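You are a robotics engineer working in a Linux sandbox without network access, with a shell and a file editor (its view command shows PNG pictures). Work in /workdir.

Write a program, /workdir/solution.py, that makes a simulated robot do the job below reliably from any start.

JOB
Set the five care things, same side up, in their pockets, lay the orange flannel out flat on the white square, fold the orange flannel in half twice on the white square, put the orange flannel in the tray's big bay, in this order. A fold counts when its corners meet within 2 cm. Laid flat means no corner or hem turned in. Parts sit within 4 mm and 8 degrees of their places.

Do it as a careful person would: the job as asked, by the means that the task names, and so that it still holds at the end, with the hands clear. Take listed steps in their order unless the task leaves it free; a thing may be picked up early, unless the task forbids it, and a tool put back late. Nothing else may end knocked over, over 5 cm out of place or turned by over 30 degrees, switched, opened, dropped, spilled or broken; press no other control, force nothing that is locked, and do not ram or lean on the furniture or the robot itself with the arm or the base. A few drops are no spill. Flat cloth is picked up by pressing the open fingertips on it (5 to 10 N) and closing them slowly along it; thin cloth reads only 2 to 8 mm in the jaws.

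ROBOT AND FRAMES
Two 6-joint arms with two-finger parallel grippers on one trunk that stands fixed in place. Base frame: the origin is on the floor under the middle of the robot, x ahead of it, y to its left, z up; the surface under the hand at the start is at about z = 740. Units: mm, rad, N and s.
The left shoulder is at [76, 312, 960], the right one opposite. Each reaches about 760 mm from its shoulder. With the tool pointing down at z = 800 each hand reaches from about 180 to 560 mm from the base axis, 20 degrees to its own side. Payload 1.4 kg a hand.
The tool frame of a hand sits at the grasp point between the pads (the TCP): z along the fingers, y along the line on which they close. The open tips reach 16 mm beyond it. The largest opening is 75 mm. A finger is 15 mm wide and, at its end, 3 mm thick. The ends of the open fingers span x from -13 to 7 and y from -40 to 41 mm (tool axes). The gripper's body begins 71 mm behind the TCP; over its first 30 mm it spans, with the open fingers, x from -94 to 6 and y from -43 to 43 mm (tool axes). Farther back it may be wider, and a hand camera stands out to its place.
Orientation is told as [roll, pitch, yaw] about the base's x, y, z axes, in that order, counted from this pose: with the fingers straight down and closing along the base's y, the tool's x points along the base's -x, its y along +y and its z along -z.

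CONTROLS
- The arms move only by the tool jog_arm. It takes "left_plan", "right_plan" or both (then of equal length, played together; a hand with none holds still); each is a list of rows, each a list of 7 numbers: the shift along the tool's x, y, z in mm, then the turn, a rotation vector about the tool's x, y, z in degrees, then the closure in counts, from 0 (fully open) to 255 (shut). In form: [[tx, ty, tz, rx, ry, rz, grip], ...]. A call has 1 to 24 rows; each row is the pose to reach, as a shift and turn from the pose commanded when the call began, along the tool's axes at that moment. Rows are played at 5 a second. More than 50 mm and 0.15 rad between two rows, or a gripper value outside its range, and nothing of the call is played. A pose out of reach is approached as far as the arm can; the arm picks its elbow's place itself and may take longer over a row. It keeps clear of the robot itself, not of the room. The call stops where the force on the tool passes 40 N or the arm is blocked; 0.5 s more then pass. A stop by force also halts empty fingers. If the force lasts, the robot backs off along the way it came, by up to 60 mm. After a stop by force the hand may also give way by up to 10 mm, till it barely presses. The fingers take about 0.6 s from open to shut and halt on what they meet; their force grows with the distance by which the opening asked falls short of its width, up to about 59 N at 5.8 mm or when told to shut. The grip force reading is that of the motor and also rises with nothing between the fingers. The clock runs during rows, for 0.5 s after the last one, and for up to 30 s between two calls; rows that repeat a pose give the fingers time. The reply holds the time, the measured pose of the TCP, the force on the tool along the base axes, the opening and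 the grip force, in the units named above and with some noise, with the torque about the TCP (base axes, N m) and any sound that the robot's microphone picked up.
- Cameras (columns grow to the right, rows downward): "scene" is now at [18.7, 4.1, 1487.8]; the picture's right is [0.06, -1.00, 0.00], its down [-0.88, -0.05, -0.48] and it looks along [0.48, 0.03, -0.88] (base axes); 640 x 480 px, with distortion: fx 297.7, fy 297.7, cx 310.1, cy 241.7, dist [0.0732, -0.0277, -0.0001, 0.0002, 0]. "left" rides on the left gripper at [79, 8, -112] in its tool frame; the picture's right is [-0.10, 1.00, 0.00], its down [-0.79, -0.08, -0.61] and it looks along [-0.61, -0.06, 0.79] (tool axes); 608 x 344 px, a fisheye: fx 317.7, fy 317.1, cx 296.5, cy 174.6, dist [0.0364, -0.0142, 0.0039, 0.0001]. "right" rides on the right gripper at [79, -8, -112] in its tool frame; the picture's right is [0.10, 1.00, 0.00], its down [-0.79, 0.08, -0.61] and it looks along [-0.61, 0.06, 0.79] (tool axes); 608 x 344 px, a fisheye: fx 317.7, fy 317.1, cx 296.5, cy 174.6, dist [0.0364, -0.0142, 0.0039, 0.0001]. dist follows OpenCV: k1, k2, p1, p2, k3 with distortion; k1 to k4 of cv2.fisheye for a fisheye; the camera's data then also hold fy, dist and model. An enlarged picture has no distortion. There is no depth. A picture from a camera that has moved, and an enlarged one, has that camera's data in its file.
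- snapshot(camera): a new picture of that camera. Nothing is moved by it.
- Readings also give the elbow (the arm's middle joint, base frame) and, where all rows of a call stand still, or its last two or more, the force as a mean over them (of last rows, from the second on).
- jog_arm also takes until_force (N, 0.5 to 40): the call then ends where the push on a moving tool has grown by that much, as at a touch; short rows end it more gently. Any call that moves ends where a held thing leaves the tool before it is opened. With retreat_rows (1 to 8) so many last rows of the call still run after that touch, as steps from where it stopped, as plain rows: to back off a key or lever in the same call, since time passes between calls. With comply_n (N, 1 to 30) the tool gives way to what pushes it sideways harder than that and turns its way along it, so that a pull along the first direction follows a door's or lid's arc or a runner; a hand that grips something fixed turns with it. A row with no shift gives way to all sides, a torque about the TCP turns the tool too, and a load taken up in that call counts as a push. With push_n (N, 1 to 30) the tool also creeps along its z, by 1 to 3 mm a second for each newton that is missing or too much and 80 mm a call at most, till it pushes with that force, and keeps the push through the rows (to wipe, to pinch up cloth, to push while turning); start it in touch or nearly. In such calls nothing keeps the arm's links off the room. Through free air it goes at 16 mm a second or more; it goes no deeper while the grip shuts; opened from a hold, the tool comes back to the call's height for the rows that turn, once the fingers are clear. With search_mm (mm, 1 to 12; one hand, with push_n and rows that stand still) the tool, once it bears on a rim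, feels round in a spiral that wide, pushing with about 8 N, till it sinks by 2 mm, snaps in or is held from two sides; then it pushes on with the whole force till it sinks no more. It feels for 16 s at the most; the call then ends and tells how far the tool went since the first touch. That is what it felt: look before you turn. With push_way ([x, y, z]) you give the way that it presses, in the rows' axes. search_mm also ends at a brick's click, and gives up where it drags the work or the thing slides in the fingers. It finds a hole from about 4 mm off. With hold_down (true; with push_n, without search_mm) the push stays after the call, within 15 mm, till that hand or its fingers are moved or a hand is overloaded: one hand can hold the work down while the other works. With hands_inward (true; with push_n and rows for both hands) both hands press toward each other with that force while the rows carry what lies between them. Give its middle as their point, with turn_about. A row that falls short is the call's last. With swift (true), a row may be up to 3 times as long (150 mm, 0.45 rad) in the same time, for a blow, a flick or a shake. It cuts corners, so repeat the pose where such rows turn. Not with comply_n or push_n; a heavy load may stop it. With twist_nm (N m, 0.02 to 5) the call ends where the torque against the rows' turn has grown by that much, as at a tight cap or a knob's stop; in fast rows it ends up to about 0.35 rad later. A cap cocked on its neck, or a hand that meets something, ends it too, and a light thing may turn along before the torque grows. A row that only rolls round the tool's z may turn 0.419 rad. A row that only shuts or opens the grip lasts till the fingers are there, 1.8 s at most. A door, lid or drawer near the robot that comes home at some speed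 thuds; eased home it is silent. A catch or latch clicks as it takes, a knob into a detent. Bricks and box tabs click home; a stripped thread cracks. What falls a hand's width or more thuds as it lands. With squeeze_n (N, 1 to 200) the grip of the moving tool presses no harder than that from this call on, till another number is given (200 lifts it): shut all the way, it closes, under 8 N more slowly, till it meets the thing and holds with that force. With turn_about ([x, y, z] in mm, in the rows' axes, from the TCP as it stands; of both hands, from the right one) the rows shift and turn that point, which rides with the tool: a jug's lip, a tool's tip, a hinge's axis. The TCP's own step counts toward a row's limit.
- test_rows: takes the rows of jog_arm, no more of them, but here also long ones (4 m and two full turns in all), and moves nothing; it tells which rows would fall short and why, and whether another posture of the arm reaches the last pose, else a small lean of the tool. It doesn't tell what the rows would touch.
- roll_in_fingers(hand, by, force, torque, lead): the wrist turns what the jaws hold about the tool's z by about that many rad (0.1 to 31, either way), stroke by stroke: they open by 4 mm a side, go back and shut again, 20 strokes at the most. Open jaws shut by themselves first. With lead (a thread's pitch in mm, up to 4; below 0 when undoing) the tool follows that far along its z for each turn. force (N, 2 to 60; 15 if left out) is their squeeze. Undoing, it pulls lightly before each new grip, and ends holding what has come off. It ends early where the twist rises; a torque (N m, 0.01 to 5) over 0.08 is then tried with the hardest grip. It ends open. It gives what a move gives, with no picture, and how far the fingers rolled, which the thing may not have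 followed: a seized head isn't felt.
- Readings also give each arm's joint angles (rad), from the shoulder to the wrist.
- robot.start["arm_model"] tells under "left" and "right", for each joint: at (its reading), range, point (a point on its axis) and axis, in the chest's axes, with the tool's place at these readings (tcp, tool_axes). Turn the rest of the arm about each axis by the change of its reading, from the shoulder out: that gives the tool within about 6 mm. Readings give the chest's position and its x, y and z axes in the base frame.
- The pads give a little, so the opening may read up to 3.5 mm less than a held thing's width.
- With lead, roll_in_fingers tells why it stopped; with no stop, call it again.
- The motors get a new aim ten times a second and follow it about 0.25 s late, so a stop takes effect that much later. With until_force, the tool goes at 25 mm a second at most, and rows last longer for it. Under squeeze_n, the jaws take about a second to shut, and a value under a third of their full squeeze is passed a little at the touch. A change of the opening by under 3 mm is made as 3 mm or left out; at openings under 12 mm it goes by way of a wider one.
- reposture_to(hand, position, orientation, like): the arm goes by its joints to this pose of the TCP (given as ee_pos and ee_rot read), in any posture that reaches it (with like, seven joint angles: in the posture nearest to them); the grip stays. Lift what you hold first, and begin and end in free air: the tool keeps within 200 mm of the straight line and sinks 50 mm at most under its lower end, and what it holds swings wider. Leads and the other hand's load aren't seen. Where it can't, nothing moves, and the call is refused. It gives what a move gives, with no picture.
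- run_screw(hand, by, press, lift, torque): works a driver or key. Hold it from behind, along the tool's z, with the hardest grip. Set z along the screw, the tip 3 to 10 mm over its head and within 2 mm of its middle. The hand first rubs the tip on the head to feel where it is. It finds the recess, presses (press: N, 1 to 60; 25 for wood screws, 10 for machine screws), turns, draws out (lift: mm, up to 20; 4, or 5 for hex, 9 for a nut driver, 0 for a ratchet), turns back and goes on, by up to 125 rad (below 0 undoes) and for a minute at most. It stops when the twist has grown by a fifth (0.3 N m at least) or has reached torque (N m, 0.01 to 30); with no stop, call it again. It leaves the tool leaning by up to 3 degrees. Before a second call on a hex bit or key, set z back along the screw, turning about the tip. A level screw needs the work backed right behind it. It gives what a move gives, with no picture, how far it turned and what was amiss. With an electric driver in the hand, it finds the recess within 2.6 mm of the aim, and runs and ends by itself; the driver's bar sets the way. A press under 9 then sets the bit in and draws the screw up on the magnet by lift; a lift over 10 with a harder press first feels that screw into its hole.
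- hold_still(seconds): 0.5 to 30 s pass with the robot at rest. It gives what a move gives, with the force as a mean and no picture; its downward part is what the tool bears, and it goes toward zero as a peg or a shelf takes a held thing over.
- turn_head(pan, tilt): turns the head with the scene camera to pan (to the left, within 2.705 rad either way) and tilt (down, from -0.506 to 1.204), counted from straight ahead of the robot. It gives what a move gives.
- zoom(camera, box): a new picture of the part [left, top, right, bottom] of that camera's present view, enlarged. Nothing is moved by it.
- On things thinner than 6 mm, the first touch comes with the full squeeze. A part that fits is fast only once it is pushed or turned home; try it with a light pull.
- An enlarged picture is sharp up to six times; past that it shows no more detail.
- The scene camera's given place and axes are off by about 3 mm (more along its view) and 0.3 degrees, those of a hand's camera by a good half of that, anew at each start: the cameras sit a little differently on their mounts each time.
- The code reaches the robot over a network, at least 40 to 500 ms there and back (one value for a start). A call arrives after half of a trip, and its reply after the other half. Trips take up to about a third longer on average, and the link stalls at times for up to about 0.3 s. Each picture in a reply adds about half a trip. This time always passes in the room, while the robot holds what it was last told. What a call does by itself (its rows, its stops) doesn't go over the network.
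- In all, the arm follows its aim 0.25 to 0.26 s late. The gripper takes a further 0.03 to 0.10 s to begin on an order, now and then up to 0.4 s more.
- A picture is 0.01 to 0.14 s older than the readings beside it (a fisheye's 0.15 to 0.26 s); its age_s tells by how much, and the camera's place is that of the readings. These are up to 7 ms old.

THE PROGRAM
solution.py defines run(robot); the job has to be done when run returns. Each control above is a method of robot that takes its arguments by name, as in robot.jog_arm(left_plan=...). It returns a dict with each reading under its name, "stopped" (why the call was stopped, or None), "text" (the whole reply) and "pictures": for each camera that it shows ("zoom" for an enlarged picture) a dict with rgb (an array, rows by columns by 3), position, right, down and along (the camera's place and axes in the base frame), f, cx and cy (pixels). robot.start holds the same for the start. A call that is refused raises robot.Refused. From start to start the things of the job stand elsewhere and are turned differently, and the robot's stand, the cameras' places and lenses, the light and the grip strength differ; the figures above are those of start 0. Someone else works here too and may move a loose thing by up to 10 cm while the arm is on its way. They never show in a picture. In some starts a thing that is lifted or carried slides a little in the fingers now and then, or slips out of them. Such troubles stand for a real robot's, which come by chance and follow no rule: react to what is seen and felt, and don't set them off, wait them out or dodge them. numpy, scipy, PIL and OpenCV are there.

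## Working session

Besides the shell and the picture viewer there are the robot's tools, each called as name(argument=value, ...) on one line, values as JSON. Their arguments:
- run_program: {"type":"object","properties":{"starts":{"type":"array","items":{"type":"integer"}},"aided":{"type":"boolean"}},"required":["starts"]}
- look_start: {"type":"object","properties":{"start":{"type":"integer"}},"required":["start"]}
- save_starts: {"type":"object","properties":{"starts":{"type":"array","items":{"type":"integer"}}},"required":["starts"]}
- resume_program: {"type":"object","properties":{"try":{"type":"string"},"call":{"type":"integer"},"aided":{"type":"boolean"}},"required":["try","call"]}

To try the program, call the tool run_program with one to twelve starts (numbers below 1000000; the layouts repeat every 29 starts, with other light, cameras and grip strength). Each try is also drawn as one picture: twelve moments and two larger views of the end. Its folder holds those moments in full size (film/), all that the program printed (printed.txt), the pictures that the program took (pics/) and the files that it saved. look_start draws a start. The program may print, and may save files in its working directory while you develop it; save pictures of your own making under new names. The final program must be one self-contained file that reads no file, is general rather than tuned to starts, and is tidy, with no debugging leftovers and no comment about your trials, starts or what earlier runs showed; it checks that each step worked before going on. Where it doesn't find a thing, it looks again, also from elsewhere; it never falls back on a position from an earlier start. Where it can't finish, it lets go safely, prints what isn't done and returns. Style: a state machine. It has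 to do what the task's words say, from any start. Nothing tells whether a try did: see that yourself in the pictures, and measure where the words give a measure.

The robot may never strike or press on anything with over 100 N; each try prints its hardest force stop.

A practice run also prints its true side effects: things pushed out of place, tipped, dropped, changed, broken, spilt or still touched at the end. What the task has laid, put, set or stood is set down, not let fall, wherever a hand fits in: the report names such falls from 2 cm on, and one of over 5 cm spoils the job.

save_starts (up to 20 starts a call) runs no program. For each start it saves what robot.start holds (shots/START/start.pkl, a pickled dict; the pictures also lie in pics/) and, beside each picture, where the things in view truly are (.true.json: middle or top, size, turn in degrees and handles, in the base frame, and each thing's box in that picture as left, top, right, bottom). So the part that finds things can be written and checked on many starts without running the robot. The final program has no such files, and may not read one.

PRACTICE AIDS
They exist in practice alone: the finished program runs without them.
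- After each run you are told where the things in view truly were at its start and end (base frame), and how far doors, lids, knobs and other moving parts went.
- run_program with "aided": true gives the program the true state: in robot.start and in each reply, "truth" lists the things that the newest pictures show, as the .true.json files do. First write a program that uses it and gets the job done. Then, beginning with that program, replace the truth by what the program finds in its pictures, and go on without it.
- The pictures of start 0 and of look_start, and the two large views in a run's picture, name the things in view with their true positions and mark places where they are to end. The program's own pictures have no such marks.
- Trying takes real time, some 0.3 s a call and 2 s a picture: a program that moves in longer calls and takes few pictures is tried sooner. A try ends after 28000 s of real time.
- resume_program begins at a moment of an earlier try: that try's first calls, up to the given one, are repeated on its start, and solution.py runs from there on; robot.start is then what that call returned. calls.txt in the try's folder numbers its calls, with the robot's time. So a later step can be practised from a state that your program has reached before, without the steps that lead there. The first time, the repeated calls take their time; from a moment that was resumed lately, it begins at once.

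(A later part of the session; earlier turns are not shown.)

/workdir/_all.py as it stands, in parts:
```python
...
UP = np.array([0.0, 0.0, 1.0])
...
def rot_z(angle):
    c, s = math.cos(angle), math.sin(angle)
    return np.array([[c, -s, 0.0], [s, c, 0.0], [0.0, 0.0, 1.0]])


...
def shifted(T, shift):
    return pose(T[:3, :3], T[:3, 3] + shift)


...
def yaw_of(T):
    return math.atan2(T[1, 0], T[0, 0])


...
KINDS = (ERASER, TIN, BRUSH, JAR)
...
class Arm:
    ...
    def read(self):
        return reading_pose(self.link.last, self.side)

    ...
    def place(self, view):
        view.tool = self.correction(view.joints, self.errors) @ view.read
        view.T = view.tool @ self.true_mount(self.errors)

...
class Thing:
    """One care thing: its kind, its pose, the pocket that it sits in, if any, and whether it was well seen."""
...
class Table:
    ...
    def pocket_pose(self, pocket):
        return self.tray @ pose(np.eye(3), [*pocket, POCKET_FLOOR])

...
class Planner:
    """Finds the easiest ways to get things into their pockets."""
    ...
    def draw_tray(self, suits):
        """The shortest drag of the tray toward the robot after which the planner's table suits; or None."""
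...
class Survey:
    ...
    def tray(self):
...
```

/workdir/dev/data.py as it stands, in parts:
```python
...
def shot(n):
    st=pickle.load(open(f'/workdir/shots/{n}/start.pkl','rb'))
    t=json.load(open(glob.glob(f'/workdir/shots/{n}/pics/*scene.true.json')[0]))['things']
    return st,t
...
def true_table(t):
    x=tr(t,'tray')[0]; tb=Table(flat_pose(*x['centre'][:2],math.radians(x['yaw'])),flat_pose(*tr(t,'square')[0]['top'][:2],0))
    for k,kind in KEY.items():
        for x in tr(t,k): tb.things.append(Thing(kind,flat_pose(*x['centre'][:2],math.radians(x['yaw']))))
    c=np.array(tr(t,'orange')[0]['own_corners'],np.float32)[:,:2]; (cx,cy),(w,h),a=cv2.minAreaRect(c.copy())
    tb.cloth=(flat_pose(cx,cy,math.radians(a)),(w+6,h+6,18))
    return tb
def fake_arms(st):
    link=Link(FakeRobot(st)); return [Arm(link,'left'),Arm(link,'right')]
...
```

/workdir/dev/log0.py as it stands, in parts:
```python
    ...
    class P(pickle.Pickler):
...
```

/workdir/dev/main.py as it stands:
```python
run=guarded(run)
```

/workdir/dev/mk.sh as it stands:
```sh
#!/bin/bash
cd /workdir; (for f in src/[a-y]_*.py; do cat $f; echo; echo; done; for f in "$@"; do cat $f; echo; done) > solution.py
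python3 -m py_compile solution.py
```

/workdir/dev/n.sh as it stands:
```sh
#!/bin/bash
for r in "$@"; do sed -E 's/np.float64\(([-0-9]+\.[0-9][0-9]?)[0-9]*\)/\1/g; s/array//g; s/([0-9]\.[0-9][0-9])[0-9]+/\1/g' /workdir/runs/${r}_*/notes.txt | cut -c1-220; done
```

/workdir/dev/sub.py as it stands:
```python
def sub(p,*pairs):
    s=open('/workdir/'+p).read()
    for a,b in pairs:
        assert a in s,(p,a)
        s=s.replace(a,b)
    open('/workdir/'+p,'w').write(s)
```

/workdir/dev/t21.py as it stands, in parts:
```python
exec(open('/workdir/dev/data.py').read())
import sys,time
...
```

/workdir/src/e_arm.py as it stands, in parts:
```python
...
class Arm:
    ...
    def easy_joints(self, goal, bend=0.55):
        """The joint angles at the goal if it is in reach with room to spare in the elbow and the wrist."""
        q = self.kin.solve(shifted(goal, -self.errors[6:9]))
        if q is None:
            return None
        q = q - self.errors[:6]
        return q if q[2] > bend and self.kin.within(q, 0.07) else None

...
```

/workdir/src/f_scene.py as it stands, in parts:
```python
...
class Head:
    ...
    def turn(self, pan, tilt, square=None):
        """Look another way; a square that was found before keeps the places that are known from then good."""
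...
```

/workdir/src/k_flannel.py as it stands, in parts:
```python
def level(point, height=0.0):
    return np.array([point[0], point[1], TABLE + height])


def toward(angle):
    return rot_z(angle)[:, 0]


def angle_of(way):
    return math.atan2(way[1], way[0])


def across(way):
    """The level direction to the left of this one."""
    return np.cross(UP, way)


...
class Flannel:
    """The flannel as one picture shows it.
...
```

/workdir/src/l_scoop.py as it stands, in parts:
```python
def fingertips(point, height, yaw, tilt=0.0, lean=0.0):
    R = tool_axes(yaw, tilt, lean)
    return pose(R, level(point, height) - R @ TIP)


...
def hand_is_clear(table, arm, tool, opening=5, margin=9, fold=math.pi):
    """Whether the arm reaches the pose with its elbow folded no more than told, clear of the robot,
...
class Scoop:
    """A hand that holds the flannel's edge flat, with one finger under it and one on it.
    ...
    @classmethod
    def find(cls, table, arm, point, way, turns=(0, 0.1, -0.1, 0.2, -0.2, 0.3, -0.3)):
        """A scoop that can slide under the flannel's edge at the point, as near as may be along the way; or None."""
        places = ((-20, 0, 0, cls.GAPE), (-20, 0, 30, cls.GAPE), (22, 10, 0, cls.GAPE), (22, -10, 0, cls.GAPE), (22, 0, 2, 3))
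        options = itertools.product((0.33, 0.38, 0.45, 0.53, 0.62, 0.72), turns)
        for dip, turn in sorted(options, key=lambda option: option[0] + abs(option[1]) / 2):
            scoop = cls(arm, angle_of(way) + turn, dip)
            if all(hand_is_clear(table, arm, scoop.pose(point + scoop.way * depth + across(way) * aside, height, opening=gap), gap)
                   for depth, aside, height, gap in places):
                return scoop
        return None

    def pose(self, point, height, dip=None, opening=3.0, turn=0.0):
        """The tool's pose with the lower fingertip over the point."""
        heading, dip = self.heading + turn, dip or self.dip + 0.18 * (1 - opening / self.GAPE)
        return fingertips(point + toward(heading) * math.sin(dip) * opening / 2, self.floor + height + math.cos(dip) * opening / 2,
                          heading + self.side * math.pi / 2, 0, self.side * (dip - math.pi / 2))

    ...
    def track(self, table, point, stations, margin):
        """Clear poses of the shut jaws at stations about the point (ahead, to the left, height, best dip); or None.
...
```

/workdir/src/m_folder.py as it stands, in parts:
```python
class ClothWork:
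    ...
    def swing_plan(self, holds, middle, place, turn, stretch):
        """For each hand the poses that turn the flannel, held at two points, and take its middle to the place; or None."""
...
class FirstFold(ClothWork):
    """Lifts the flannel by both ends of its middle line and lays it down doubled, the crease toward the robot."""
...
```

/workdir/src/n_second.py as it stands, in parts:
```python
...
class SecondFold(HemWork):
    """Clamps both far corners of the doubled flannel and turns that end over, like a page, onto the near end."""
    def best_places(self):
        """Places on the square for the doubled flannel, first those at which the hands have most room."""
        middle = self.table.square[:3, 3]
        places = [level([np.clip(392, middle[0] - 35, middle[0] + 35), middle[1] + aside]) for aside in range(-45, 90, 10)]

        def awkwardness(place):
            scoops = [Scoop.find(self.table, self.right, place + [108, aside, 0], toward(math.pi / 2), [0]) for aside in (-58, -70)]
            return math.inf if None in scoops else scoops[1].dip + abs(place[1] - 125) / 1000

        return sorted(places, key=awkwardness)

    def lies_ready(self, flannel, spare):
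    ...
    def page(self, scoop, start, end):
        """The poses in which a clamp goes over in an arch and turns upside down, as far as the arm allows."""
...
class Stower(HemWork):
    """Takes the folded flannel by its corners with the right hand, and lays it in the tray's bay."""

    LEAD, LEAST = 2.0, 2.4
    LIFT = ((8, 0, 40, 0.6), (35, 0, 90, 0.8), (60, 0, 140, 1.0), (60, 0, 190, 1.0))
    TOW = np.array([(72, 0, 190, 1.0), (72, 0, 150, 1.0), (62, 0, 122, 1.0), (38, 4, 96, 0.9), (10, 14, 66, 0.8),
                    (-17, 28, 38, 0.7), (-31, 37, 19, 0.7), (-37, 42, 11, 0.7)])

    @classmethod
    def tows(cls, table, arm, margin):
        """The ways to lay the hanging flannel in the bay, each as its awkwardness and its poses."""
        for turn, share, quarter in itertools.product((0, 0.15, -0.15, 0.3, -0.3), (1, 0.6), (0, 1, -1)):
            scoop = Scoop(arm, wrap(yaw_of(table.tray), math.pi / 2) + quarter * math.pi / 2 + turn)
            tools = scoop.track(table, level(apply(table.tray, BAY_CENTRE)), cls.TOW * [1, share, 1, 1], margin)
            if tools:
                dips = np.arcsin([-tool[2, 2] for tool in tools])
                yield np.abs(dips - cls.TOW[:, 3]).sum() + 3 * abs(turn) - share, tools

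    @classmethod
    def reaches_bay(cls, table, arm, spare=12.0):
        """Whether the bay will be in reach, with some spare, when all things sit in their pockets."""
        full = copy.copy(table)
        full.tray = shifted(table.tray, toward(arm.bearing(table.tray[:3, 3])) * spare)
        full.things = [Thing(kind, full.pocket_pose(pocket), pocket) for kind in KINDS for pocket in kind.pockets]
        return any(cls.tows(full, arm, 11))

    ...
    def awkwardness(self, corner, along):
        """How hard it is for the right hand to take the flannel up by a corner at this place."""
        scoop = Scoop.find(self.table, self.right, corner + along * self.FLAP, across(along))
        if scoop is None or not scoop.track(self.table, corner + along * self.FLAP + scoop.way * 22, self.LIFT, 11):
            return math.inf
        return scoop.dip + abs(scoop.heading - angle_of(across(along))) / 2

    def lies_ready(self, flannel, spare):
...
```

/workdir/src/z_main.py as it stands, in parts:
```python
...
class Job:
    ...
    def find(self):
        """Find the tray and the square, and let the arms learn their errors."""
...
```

```bash
cd /workdir && python3 - <<'E'
exec(open('/workdir/dev/sub.py').read())
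sub('src/l_scoop.py',
('''    def pose(self, point, height, dip=None''','''    @classmethod
    def awkwardness(cls, table, arm, point, way):
        """How far the best scoop at a point has to dip and turn."""
        scoop = cls.find(table, arm, point, way)
        return scoop.dip + abs(scoop.heading - angle_of(way)) / 2 if scoop else math.inf

    def pose(self, point, height, dip=None'''),
('''    def find(cls, table, arm, point, way, turns=(0, 0.1, -0.1, 0.2, -0.2, 0.3, -0.3)):''','''    def find(cls, table, arm, point, way):'''),
('''0.62, 0.72), turns)''','''0.62, 0.72), (0, 0.1, -0.1, 0.2, -0.2, 0.3, -0.3))'''))
sub('src/n_second.py',
('''        places = [level([np.clip(392, middle[0] - 35, middle[0] + 35), middle[1] + aside]) for aside in range(-45, 90, 10)]

        def awkwardness(place):
            scoops = [Scoop.find(self.table, self.right, place + [108, aside, 0], toward(math.pi / 2), [0]) for aside in (-58, -70)]
            return math.inf if None in scoops else scoops[1].dip + abs(place[1] - 125) / 1000

        return sorted(places, key=awkwardness)
''','''        places = [level([np.clip(392, middle[0] - 35, middle[0] + 35), middle[1] + aside]) for aside in range(85, -50, -10)]
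        return sorted(places, key=lambda place: abs(place[1] - 125) / 1000 + max(
            Scoop.awkwardness(self.table, self.right, place + [108, aside, 0], toward(math.pi / 2)) for aside in (-58, -72)))
'''),
('''        scoop = Scoop.find(self.table, self.right, corner + along * self.FLAP, across(along))
        if scoop is None or not scoop.track(self.table, corner + along * self.FLAP + scoop.way * 22, self.LIFT, 11):
            return math.inf
        return scoop.dip + abs(scoop.heading - angle_of(across(along))) / 2
''','''        hem = corner + along * self.FLAP
        scoop = Scoop.find(self.table, self.right, hem, across(along))
        liftable = scoop and scoop.track(self.table, hem + scoop.way * 22, self.LIFT, 11)
        return Scoop.awkwardness(self.table, self.right, hem, across(along)) if liftable else math.inf
'''))
E
cat dev/util.py | head -20; cat > dev/t32.py <<'E'
exec(open('/workdir/dev/data.py').read())
import sys,time
def note(*a): pass
class H: pass
class Fl(Flannel):
    def __init__(s,mid,a,b,yaw=0):
        s.corners=np.array([level(mid+rot_z(yaw)@(c*[a,b,0])) for c in Flannel.CORNERS]); s.middle=s.corners.mean(0)
for n in eval(sys.argv[1]):
    t0=time.process_time(); st,t=shot(n); tb=true_table(t); A=fake_arms(st); L,R=A
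    ok=Stower.reaches_bay(tb,R)
    out=[n,tb.square[:2,3].round(),tb.tray[:2,3].round(),round(math.degrees(yaw_of(tb.tray))),ok]
    if not ok:
        d=Planner(tb,A).draw_tray(lambda after:Stower.reaches_bay(after.table,R,25))
        out+=[d and (d.arm.side,(d.outcome-tb.tray)[:2,3].round())]
        if d: tb.tray=d.outcome
    tb.things=[Thing(kind, tb.pocket_pose(pocket), pocket) for kind in KINDS for pocket in kind.pockets]
    h=H(); h.table=tb; h.arms=A
    f=SecondFold(h,None); P=f.best_places(); p=P[0]
    out+=['| place',p[:2].round()]
    cr=FirstFold(h,None).crease; mid=cr+[50,0,0]
    holds=mid+np.outer([1,-1],[0,100,0])
    k=next((i for i,q in enumerate(P[:4]) if f.swing_plan(holds,mid,q,-1.68,2)),None); out+=['swing',k]
    res=[]
    for dx,dy,yaw in ((0,0,0),(10,0,-.08),(8,-10,-.08),(-10,8,.08)):
        fl=Fl(p+[dx,dy,0],252,125,yaw); al=fl.along; way=across(al)
        a=Scoop.find(tb,R,fl.corners[1]-al*20,way); b=Scoop.find(tb,L,fl.corners[2]-al*20,-way)
        if not(a and b): res.append('NO%s%s'%(a is None,b is None)); continue
        s='%.2f/%.1f %.2f/%.1f'%(a.dip,a.heading-angle_of(way),b.dip,b.heading-angle_of(-way))
        for sc,c0,c1,dep in ((a,1,0,20),(b,2,3,-16)):
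            try: f.page(sc,fl.corners[c0]-al*20+way*dep,fl.corners[c1]+al*24+way*dep)
            except Trouble: s+=' NOPAGE'+sc.arm.side
        res.append(s)
    out+=res
    S=Stower(h,None); aw=[round(S.awkwardness(p+[-126+dx,-62+dy,0],toward(0)),2) for dx,dy in ((0,0),(-10,0),(0,-10))]
    out+=['| stow',aw]
    if max(aw)>.49:
        out+=[min((round(max(S.awkwardness(level([x+e,y-70]),toward(0)) for e in (-75,-50)),2),x,y) for x in range(345,440,15) for y in range(90,241,30))]
    T=sorted(Stower.tows(tb,R,11),key=lambda t:t[0]); out+=['tows',len(T),T and round(T[0][0],2)]
    print(*out,round(time.process_time()-t0),flush=True)
E
dev/mk.sh dev/log0.py src/z_main.py dev/main.py; cd dev; (timeout 280 python3 t32.py "range(0,29,2)" > /tmp/a.txt 2>&1 &  timeout 280 python3 t32.py "range(1,29,2)" > /tmp/b.txt 2>&1; wait); cat /tmp/a.txt /tmp/b.txt | sort -n
```

```text
import glob,json,pickle,sys,os,time
src=''.join(open(f).read()+'\n\n' for f in sorted(glob.glob('/workdir/src/[a-y]_*.py')))
exec(compile(src,'/workdir/_all.py','exec'))
open('/workdir/_all.py','w').write(src)
def loadpic(path):
    d=json.load(open(path+'.json'))
    d['rgb']=cv2.imread(path+'.png')[...,::-1].copy()
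    return d
def save(name,rgb):
    cv2.imwrite('/workdir/v/'+name+'.png',np.ascontiguousarray(rgb[...,::-1]) if rgb.ndim==3 else rgb)
def ortho(view,c,yaw,w,h,z,s):
    u,v=np.meshgrid((np.arange(int(w*s))+.5)/s-w/2,-((np.arange(int(h*s))+.5)/s-h/2))
    P=np.stack([u,v,0*u],-1)@rot_z(yaw).T+[c[0],c[1],z]
    px=view.project(P).astype(np.float32)
    return cv2.remap(view.rgb,px[...,0],px[...,1],cv2.INTER_CUBIC)
def grid(ims,n,size=None):
    if size: ims=[cv2.resize(i,size,interpolation=cv2.INTER_AREA) for i in ims]
    ims=list(ims)
    while len(ims)%n: ims.append(ims[0]*0)
    return np.vstack([np.hstack(ims[i:i+n]) for i in range(0,len(ims),n)])
0 [397. 180.] [ 550. -190.] 153 True | place [392. 195.] swing 0 0.33/0.0 0.38/0.1 0.33/0.0 0.33/0.3 0.33/0.0 0.33/0.2 0.33/-0.1 0.33/0.1 | stow [0.33, 0.38, 0.33] tows 10 0.35 2
1 [347. 130.] [ 632. -210.] 157 True | place [382. 175.] swing 0 0.33/0.0 0.33/0.1 0.33/0.0 0.33/0.2 0.38/0.1 0.33/0.2 0.33/0.0 0.33/0.1 | stow [0.38, 0.43, 0.38] tows 4 1.05 2
2 [347. 130.] [ 579. -243.] 110 True | place [382. 205.] swing 0 0.33/0.0 0.33/0.2 0.33/0.0 0.33/0.3 0.38/0.0 0.33/0.2 0.33/-0.1 0.33/0.1 | stow [0.38, 0.43, 0.38] tows 10 -0.8 2
3 [347. 180.] [ 393. -189.] 90 True | place [382. 215.] swing 0 0.33/0.0 0.33/0.2 0.33/0.1 0.33/0.3 0.38/0.0 0.33/0.3 0.33/-0.1 0.38/0.1 | stow [0.43, 0.43, 0.43] tows 18 -0.9 2
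4 [347. 130.] [ 354. -139.] 3 True | place [382. 215.] swing 0 0.33/0.0 0.33/0.2 0.33/0.0 0.33/0.3 0.33/0.0 0.33/0.3 0.33/-0.1 0.38/0.1 | stow [0.38, 0.43, 0.38] tows 3 -0.05 2
5 [397. 130.] [ 527. -213.] 77 True | place [392. 195.] swing 0 0.38/0.0 0.38/0.1 0.38/0.0 0.33/0.3 0.38/0.1 0.33/0.2 0.33/-0.1 0.33/0.1 | stow [0.33, 0.38, 0.33] tows 14 -0.9 2
6 [347. 180.] [ 347. -151.] 83 True | place [382. 225.] swing 0 0.33/-0.1 0.33/0.2 0.33/-0.1 0.33/0.3 0.38/0.0 0.33/0.3 0.33/-0.1 0.38/0.1 | stow [0.5, 0.53, 0.5] (0.38, 375, 240) tows 13 -0.9 5
7 [397. 130.] [ 425. -212.] 88 True | place [392. 185.] swing 0 0.38/0.0 0.38/0.1 0.38/0.0 0.33/0.2 0.45/0.0 0.33/0.2 0.38/-0.1 0.33/0.1 | stow [0.33, 0.38, 0.33] tows 18 -0.9 2
8 [347. 130.] [ 505. -206.] 168 True | place [382. 165.] swing 0 0.33/0.0 0.33/0.1 0.33/0.0 0.33/0.2 0.33/0.0 0.38/0.1 0.33/0.0 0.33/0.0 | stow [0.43, 0.43, 0.43] tows 12 -0.2 2
9 [347. 180.] [ 401. -173.] -176 True | place [382. 165.] swing 0 0.33/0.0 0.33/0.1 0.33/0.0 0.33/0.2 0.45/0.0 0.38/0.1 0.33/0.0 0.33/0.0 | stow [0.38, 0.43, 0.38] tows 14 -0.9 2
10 [397. 130.] [ 470. -234.] -2 True | place [392. 125.] swing 0 0.33/0.0 0.33/0.0 0.33/0.0 0.33/0.1 0.33/0.0 0.33/0.1 0.33/0.0 0.33/0.0 | stow [0.33, 0.38, 0.33] tows 16 -0.9 2
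11 [347. 180.] [ 527. -175.] 115 True | place [382. 235.] swing None 0.38/-0.1 0.33/0.3 0.38/0.0 0.33/0.3 0.38/0.0 0.33/0.3 0.38/-0.2 0.33/0.2 | stow [0.38, 0.43, 0.38] tows 10 -0.9 4
12 [397.  80.] [ 518. -250.] 177 True | place [392. 125.] swing 0 0.33/0.0 0.33/0.0 0.33/0.0 0.33/0.1 0.33/0.0 0.33/0.1 0.33/0.0 0.33/0.0 | stow [0.33, 0.38, 0.38] tows 10 -0.2 2
13 [397. 180.] [ 493. -165.] -156 True | place [392. 225.] swing 0 0.33/-0.1 0.33/0.2 0.33/0.0 0.33/0.3 0.45/0.0 0.33/0.3 0.33/-0.2 0.33/0.2 | stow [0.33, 0.38, 0.33] tows 10 -0.2 2
14 [347.  80.] [ 465. -184.] 180 True | place [382. 145.] swing 0 0.33/0.0 0.33/0.1 0.33/0.1 0.33/0.1 0.45/0.0 0.33/0.1 0.33/0.0 0.33/0.0 | stow [0.38, 0.48, 0.38] tows 13 -0.25 2
15 [397. 130.] [ 622. -261.] 1 True | place [392. 125.] swing 0 0.33/0.0 0.33/0.0 0.33/0.0 0.33/0.1 0.33/0.0 0.33/0.1 0.33/0.0 0.33/0.0 | stow [0.33, 0.38, 0.33] tows 12 -0.9 2
16 [447. 130.] [ 472. -304.] 179 True | place [412. 125.] swing 0 0.33/0.0 0.33/0.1 0.33/0.0 0.33/0.2 0.33/0.0 0.33/0.2 0.33/0.0 0.33/0.0 | stow [0.33, 0.33, 0.33] tows 12 -0.2 1
17 [397. 180.] [ 424. -185.] 1 True | place [392. 155.] swing 0 0.33/0.0 0.33/0.1 0.33/0.1 0.33/0.2 0.38/0.1 0.38/0.1 0.33/0.0 0.33/0.0 | stow [0.33, 0.38, 0.33] tows 15 -0.9 2
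18 [347. 180.] [ 617. -166.] -157 True | place [382. 165.] swing 0 0.33/0.0 0.33/0.1 0.33/0.0 0.33/0.2 0.38/0.1 0.38/0.1 0.33/0.0 0.33/0.0 | stow [0.38, 0.43, 0.38] tows 10 1.0 2
19 [397. 180.] [ 458. -107.] 173 True | place [392. 225.] swing 2 0.33/-0.1 0.33/0.2 0.33/0.0 0.33/0.3 0.33/0.0 0.33/0.3 0.33/-0.2 0.33/0.2 | stow [0.38, 0.38, 0.45] tows 12 -0.6 4
20 [347. 130.] [ 580. -205.] -94 True | place [382. 185.] swing 0 0.33/0.0 0.33/0.1 0.33/0.0 0.33/0.2 0.45/0.0 0.33/0.2 0.33/0.0 0.33/0.1 | stow [0.38, 0.43, 0.38] tows 10 -0.9 2
21 [347. 130.] [ 577. -174.] 11 True | place [382. 165.] swing 0 0.33/0.0 0.33/0.1 0.33/0.0 0.33/0.2 0.33/0.1 0.38/0.1 0.33/0.0 0.33/0.0 | stow [0.38, 0.43, 0.38] tows 14 -0.9 2
22 [347. 130.] [ 670. -215.] -146 False ('right', array([-29., -20.])) | place [382. 125.] swing 0 0.33/0.0 0.33/0.0 0.33/0.0 0.33/0.1 0.33/0.0 0.33/0.1 0.33/0.0 0.33/0.0 | stow [0.38, 0.43, 0.38] tows 7 1.7 2
23 [397. 130.] [ 415. -196.] 179 True | place [392. 135.] swing 0 0.33/0.0 0.33/0.1 0.33/0.0 0.33/0.1 0.45/0.0 0.33/0.1 0.33/0.0 0.33/0.0 | stow [0.38, 0.43, 0.38] tows 14 -0.9 2
24 [347. 180.] [ 540. -171.] -33 True | place [382. 225.] swing 0 0.33/0.0 0.33/0.2 0.33/0.0 0.33/0.3 0.33/0.1 0.33/0.3 0.33/-0.1 0.38/0.1 | stow [0.38, 0.43, 0.38] tows 10 -0.9 3
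25 [347. 130.] [ 444. -216.] -8 True | place [382. 125.] swing 0 0.33/0.0 0.33/0.0 0.33/0.0 0.33/0.1 0.33/0.0 0.33/0.1 0.33/0.0 0.33/0.0 | stow [0.38, 0.43, 0.38] tows 14 -0.9 2
26 [397. 180.] [ 490. -158.] -4 True | place [392. 175.] swing 0 0.33/0.0 0.33/0.1 0.33/0.1 0.33/0.2 0.45/0.0 0.33/0.2 0.33/-0.1 0.33/0.1 | stow [0.33, 0.38, 0.38] tows 14 -0.9 2
27 [347. 130.] [ 527. -218.] -92 True | place [382. 175.] swing 0 0.33/0.0 0.33/0.1 0.33/0.0 0.33/0.2 0.33/0.1 0.33/0.2 0.33/0.0 0.33/0.1 | stow [0.38, 0.43, 0.38] tows 12 -0.9 2
28 [347. 130.] [ 672. -240.] 169 False ('right', array([-34.,   7.])) | place [382. 155.] swing 0 0.33/0.0 0.33/0.1 0.33/0.0 0.38/0.1 0.33/0.0 0.33/0.1 0.33/0.0 0.33/0.0 | stow [0.38, 0.43, 0.38] tows 6 0.7 2
```

```bash
cd /workdir && python3 - <<'E'
exec(open('/workdir/dev/sub.py').read())
sub('src/n_second.py',
('''        return sorted(places, key=lambda place: abs(place[1] - 125) / 1000 + max(
            Scoop.awkwardness(self.table, self.right, place + [108, aside, 0], toward(math.pi / 2)) for aside in (-58, -72)))
''','''
        def awkwardness(place):
            hems = max(Scoop.awkwardness(self.table, self.right, place + [108, aside, 0], toward(math.pi / 2)) for aside in (-58, -72))
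            crease = Scoop.awkwardness(self.table, self.left, place + [115, 70, 0], toward(-math.pi / 2))
            return hems + crease / 2 + abs(place[1] - 125) / 800

        return sorted(places, key=awkwardness)
'''))
E
dev/mk.sh dev/log0.py src/z_main.py dev/main.py; cd dev; sed -i 's/enumerate(P\[:4\])/enumerate(P[:8])/' t32.py; (timeout 280 python3 t32.py "range(0,29,2)" > /tmp/a.txt 2>&1 &  timeout 280 python3 t32.py "range(1,29,2)" > /tmp/b.txt 2>&1; wait); cat /tmp/a.txt /tmp/b.txt | sort -n | sed 's/\[.*| place//'
```

```text
0  [392. 195.] swing 0 0.33/0.0 0.38/0.1 0.33/0.0 0.33/0.3 0.33/0.0 0.33/0.2 0.33/-0.1 0.33/0.1 | stow [0.33, 0.38, 0.33] tows 10 0.35 2
1  [382. 175.] swing 0 0.33/0.0 0.33/0.1 0.33/0.0 0.33/0.2 0.38/0.1 0.33/0.2 0.33/0.0 0.33/0.1 | stow [0.38, 0.43, 0.38] tows 4 1.05 2
2  [382. 165.] swing 0 0.38/0.0 0.33/0.1 0.38/0.0 0.33/0.2 0.38/0.2 0.38/0.1 0.38/0.0 0.33/0.0 | stow [0.38, 0.43, 0.38] tows 10 -0.8 2
3  [382. 215.] swing 0 0.33/0.0 0.33/0.2 0.33/0.1 0.33/0.3 0.38/0.0 0.33/0.3 0.33/-0.1 0.38/0.1 | stow [0.43, 0.43, 0.43] tows 18 -0.9 2
4  [382. 215.] swing 0 0.33/0.0 0.33/0.2 0.33/0.0 0.33/0.3 0.33/0.0 0.33/0.3 0.33/-0.1 0.38/0.1 | stow [0.38, 0.43, 0.38] tows 3 -0.05 2
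5  [392. 195.] swing 0 0.38/0.0 0.38/0.1 0.38/0.0 0.33/0.3 0.38/0.1 0.33/0.2 0.33/-0.1 0.33/0.1 | stow [0.33, 0.38, 0.33] tows 14 -0.9 2
6  [382. 225.] swing 0 0.33/-0.1 0.33/0.2 0.33/-0.1 0.33/0.3 0.38/0.0 0.33/0.3 0.33/-0.1 0.38/0.1 | stow [0.5, 0.53, 0.5] (0.38, 375, 240) tows 13 -0.9 5
7  [392. 185.] swing 0 0.38/0.0 0.38/0.1 0.38/0.0 0.33/0.2 0.45/0.0 0.33/0.2 0.38/-0.1 0.33/0.1 | stow [0.33, 0.38, 0.33] tows 18 -0.9 2
8  [382. 165.] swing 0 0.33/0.0 0.33/0.1 0.33/0.0 0.33/0.2 0.33/0.0 0.38/0.1 0.33/0.0 0.33/0.0 | stow [0.43, 0.43, 0.43] tows 12 -0.2 2
9  [382. 165.] swing 0 0.33/0.0 0.33/0.1 0.33/0.0 0.33/0.2 0.45/0.0 0.38/0.1 0.33/0.0 0.33/0.0 | stow [0.38, 0.43, 0.38] tows 14 -0.9 2
10  [392. 115.] swing 0 0.33/0.0 0.33/0.0 0.33/0.0 0.33/0.1 0.33/0.0 0.33/0.1 0.33/0.0 0.33/0.0 | stow [0.33, 0.38, 0.33] tows 16 -0.9 1
11  [382. 235.] swing 3 0.38/-0.1 0.33/0.3 0.38/0.0 0.33/0.3 0.38/0.0 0.33/0.3 0.38/-0.2 0.33/0.2 | stow [0.38, 0.43, 0.38] tows 10 -0.9 4
12  [392. 115.] swing 0 0.33/0.0 0.33/0.0 0.33/0.0 0.33/0.1 0.33/0.0 0.33/0.1 0.33/0.0 0.33/0.0 | stow [0.38, 0.38, 0.38] tows 10 -0.2 1
13  [392. 225.] swing 0 0.33/-0.1 0.33/0.2 0.33/0.0 0.33/0.3 0.45/0.0 0.33/0.3 0.33/-0.2 0.33/0.2 | stow [0.33, 0.38, 0.33] tows 10 -0.2 2
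14  [382. 145.] swing 0 0.33/0.0 0.33/0.1 0.33/0.1 0.33/0.1 0.45/0.0 0.33/0.1 0.33/0.0 0.33/0.0 | stow [0.38, 0.48, 0.38] tows 13 -0.25 2
15  [392. 115.] swing 0 0.33/0.0 0.33/0.0 0.33/0.0 0.33/0.1 0.33/0.0 0.33/0.1 0.33/0.0 0.33/0.0 | stow [0.33, 0.38, 0.33] tows 12 -0.9 1
16  [412. 125.] swing 0 0.33/0.0 0.33/0.1 0.33/0.0 0.33/0.2 0.33/0.0 0.33/0.2 0.33/0.0 0.33/0.0 | stow [0.33, 0.33, 0.33] tows 12 -0.2 1
17  [392. 155.] swing 0 0.33/0.0 0.33/0.1 0.33/0.1 0.33/0.2 0.38/0.1 0.38/0.1 0.33/0.0 0.33/0.0 | stow [0.33, 0.38, 0.33] tows 15 -0.9 2
18  [382. 165.] swing 0 0.33/0.0 0.33/0.1 0.33/0.0 0.33/0.2 0.38/0.1 0.38/0.1 0.33/0.0 0.33/0.0 | stow [0.38, 0.43, 0.38] tows 10 1.0 2
19  [392. 225.] swing 2 0.33/-0.1 0.33/0.2 0.33/0.0 0.33/0.3 0.33/0.0 0.33/0.3 0.33/-0.2 0.33/0.2 | stow [0.38, 0.38, 0.45] tows 12 -0.6 4
20  [382. 185.] swing 0 0.33/0.0 0.33/0.1 0.33/0.0 0.33/0.2 0.45/0.0 0.33/0.2 0.33/0.0 0.33/0.1 | stow [0.38, 0.43, 0.38] tows 10 -0.9 2
21  [382. 165.] swing 0 0.33/0.0 0.33/0.1 0.33/0.0 0.33/0.2 0.33/0.1 0.38/0.1 0.33/0.0 0.33/0.0 | stow [0.38, 0.43, 0.38] tows 14 -0.9 2
22  [382. 125.] swing 0 0.33/0.0 0.33/0.0 0.33/0.0 0.33/0.1 0.33/0.0 0.33/0.1 0.33/0.0 0.33/0.0 | stow [0.38, 0.43, 0.38] tows 7 1.7 2
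23  [392. 135.] swing 0 0.33/0.0 0.33/0.1 0.33/0.0 0.33/0.1 0.45/0.0 0.33/0.1 0.33/0.0 0.33/0.0 | stow [0.38, 0.43, 0.38] tows 14 -0.9 2
24  [382. 185.] swing 0 0.45/0.0 0.33/0.1 0.45/0.1 0.33/0.2 0.62/0.0 0.33/0.2 0.45/-0.1 0.33/0.1 | stow [0.38, 0.43, 0.38] tows 10 -0.9 2
25  [382. 125.] swing 0 0.33/0.0 0.33/0.0 0.33/0.0 0.33/0.1 0.33/0.0 0.33/0.1 0.33/0.0 0.33/0.0 | stow [0.38, 0.43, 0.38] tows 14 -0.9 2
26  [392. 175.] swing 0 0.33/0.0 0.33/0.1 0.33/0.1 0.33/0.2 0.45/0.0 0.33/0.2 0.33/-0.1 0.33/0.1 | stow [0.33, 0.38, 0.38] tows 14 -0.9 2
27  [382. 175.] swing 0 0.33/0.0 0.33/0.1 0.33/0.0 0.33/0.2 0.33/0.1 0.33/0.2 0.33/0.0 0.33/0.1 | stow [0.38, 0.43, 0.38] tows 12 -0.9 2
28  [382. 125.] swing 0 0.33/-0.1 0.33/0.0 0.33/0.0 0.33/0.1 0.45/0.0 0.33/0.1 0.33/-0.1 0.33/0.0 | stow [0.38, 0.43, 0.38] tows 6 0.7 2
```

```bash
cd /workdir/dev && cat > t33.py <<'E'
exec(open('/workdir/dev/data.py').read())
st,t=shot(7); tb=true_table(t); L,R=fake_arms(st); tb.things=[]
for x in (280,295,310,470,490):
    out=[]
    for y in (70,100,130,160,190,220):
        tool=fingertips(level([x,y]),0,-math.pi/2,0.65); q=L.easy_joints(tool,0.0); q2=L.easy_joints(shifted(tool,UP*25-tool[:3,2]*55),0.0)
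        out.append((y,None if q is None else round(q[2],2),None if q2 is None else round(q2[2],2),hand_is_clear(tb,L,tool,68)))
    print(x,out)
E
python3 t33.py; grep -n "def back_off" -A14 ../src/i_hands.py; grep -n "def easy_joints" -A16 ../src/e_arm.py
```

```text
280 [(70, np.float64(2.5), np.float64(2.48), np.True_), (100, np.float64(2.55), np.float64(2.51), np.True_), (130, np.float64(2.59), np.float64(2.52), np.True_), (160, np.float64(2.61), np.float64(2.52), np.True_), (190, np.float64(2.61), np.float64(2.5), np.True_), (220, np.float64(2.59), np.float64(2.46), np.True_)]
295 [(70, np.float64(2.44), np.float64(2.42), np.True_), (100, np.float64(2.49), np.float64(2.45), np.True_), (130, np.float64(2.52), np.float64(2.46), np.True_), (160, np.float64(2.54), np.float64(2.46), np.True_), (190, np.float64(2.54), np.float64(2.44), np.True_), (220, np.float64(2.52), np.float64(2.4), np.True_)]
310 [(70, np.float64(2.38), np.float64(2.36), np.True_), (100, np.float64(2.43), np.float64(2.39), np.True_), (130, np.float64(2.46), np.float64(2.4), np.True_), (160, np.float64(2.48), np.float64(2.4), np.True_), (190, np.float64(2.48), np.float64(2.38), np.True_), (220, np.float64(2.46), np.float64(2.35), np.True_)]
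470 [(70, np.float64(1.61), np.float64(1.59), np.True_), (100, np.float64(1.65), np.float64(1.61), np.True_), (130, np.float64(1.67), np.float64(1.62), np.True_), (160, np.float64(1.69), np.float64(1.62), np.True_), (190, np.float64(1.68), np.float64(1.6), np.True_), (220, np.float64(1.67), np.float64(1.57), np.True_)]
490 [(70, np.float64(1.48), np.float64(1.46), np.True_), (100, np.float64(1.52), np.float64(1.49), np.True_), (130, np.float64(1.55), np.float64(1.5), np.True_), (160, np.float64(1.56), np.float64(1.49), np.True_), (190, np.float64(1.56), np.float64(1.48), np.True_), (220, np.float64(1.55), np.float64(1.45), np.True_)]
57:    def back_off(arm, length):
58-        """Draw the fingers back along themselves, and a little up."""
59-        arm.play([shifted(arm.aim, (UP * 10 - arm.aim[:3, 2] * length) * s) for s in np.linspace(0.25, 1, 4)])
60-
61-    def together(self, ways, step, rest=0, **options):
62-        """Move the hands through their goals in step with each other; gives the reason for a stop, if any."""
63-        count = max(math.ceil(len(arm.path(way, step)) / len(way)) for arm, way in ways.items())
64-        plans = {arm: arm.poses(arm.path(way, step, count)) for arm, way in ways.items()}
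65-        return play(self.link, {arm: (poses + poses[-1:] * rest, None) for arm, poses in plans.items()}, **options)
66-
67-    def press(self, tools, force, rows=8):
68-        """Take the hands to just over these poses and press their fingertips down. Gives the options that keep the push."""
69-        for arm in sorted(tools, key=lambda arm: tools[arm][0, 3]):
70-            above = shifted(tools[arm], UP * 12)
71-            if np.linalg.norm(apply(above, HAND_BODY) - apply(arm.tool, HAND_BODY), axis=1).max() > 75:
151:    def easy_joints(self, goal, bend=0.55):
152-        """The joint angles at the goal if it is in reach with room to spare in the elbow and the wrist."""
153-        q = self.kin.solve(shifted(goal, -self.errors[6:9]))
154-        if q is None:
155-            return None
156-        q = q - self.errors[:6]
157-        return q if q[2] > bend and self.kin.within(q, 0.07) else None
158-
159-    def comfortable(self, goal, bend=0.62):
160-        return self.easy_joints(goal, bend) is not None
161-
162-    def least_tilt(self, points, yaw, most=0.85, least=0.0):
163-        """The smallest tilt about the level closing line at which the fingertips reach all the points."""
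164-        for tilt in np.arange(least, most + 0.01, 0.05):
165-            if all(self.comfortable(tips_at(p, yaw, tilt)) for p in points):
166-                return tilt
167-        return None
```

run_program(starts=[149])

```text
start 149: the program ran to its end; ended at 1057 s after 488 calls; force stops 0; side effects: none; picture: runs/161_start149/film.png
truly, at the start (base frame, mm): wooden care tray middle [354.0, -139.0, 751.0], turned 3.0 degrees; small wax tin middle [333.0, 392.0, 753.0], turned 168.0 degrees; crepe eraser middle [528.0, -440.0, 754.0], turned -10.0 degrees; small wax tin middle [594.0, -218.0, 753.0], turned 47.0 degrees; cream jar middle [470.0, 468.0, 764.0], turned 61.0 degrees; welt brush middle [637.0, 398.0, 758.0], turned 140.0 degrees; orange flannel middle [491.0, 135.0, 749.0], its own corners [[398.0, 49.0, 741.0], [533.0, -20.0, 743.0], [588.0, 222.0, 741.0], [446.0, 286.0, 741.0]], 57% lying open; white square top [347.0, 130.0, 740.0], turned -90.0 degrees; tray's big bay top [288.0, -142.0, 745.0], turned 3.0 degrees
truly, at the end (base frame, mm): wooden care tray middle [354.0, -139.0, 751.0], turned 3.0 degrees; small wax tin middle [418.0, -68.0, 762.0], turned 102.0 degrees; crepe eraser middle [484.0, -63.0, 763.0], turned 3.0 degrees; small wax tin middle [423.0, -204.0, 762.0], turned 52.0 degrees; cream jar middle [420.0, -136.0, 773.0], turned -88.0 degrees; welt brush middle [490.0, -170.0, 767.0], turned -177.0 degrees; orange flannel middle [290.0, -141.0, 752.0], its own corners [[242.0, -207.0, 746.0], [240.0, -204.0, 749.0], [259.0, -214.0, 750.0], [246.0, -214.0, 752.0]], 26% lying open; white square top [347.0, 130.0, 740.0], turned -90.0 degrees; tray's big bay top [288.0, -142.0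, 745.0], turned 3.0 degrees
Trouble: the welt brush is not where it was.
Trouble: the welt brush is not where it was.
Trouble: the cream jar is not where it was.
Trouble: the cream jar is not where it was.
Trouble: the cream jar is not where it was.
The job is done.
```

```bash
cd /workdir; dev/n.sh 161_start149 | cut -c1-210 | grep -v "sight\|borne\|gathered" | head -230
```

```text
sed: can't read /workdir/runs/161_start149_*/notes.txt: No such file or directory
```

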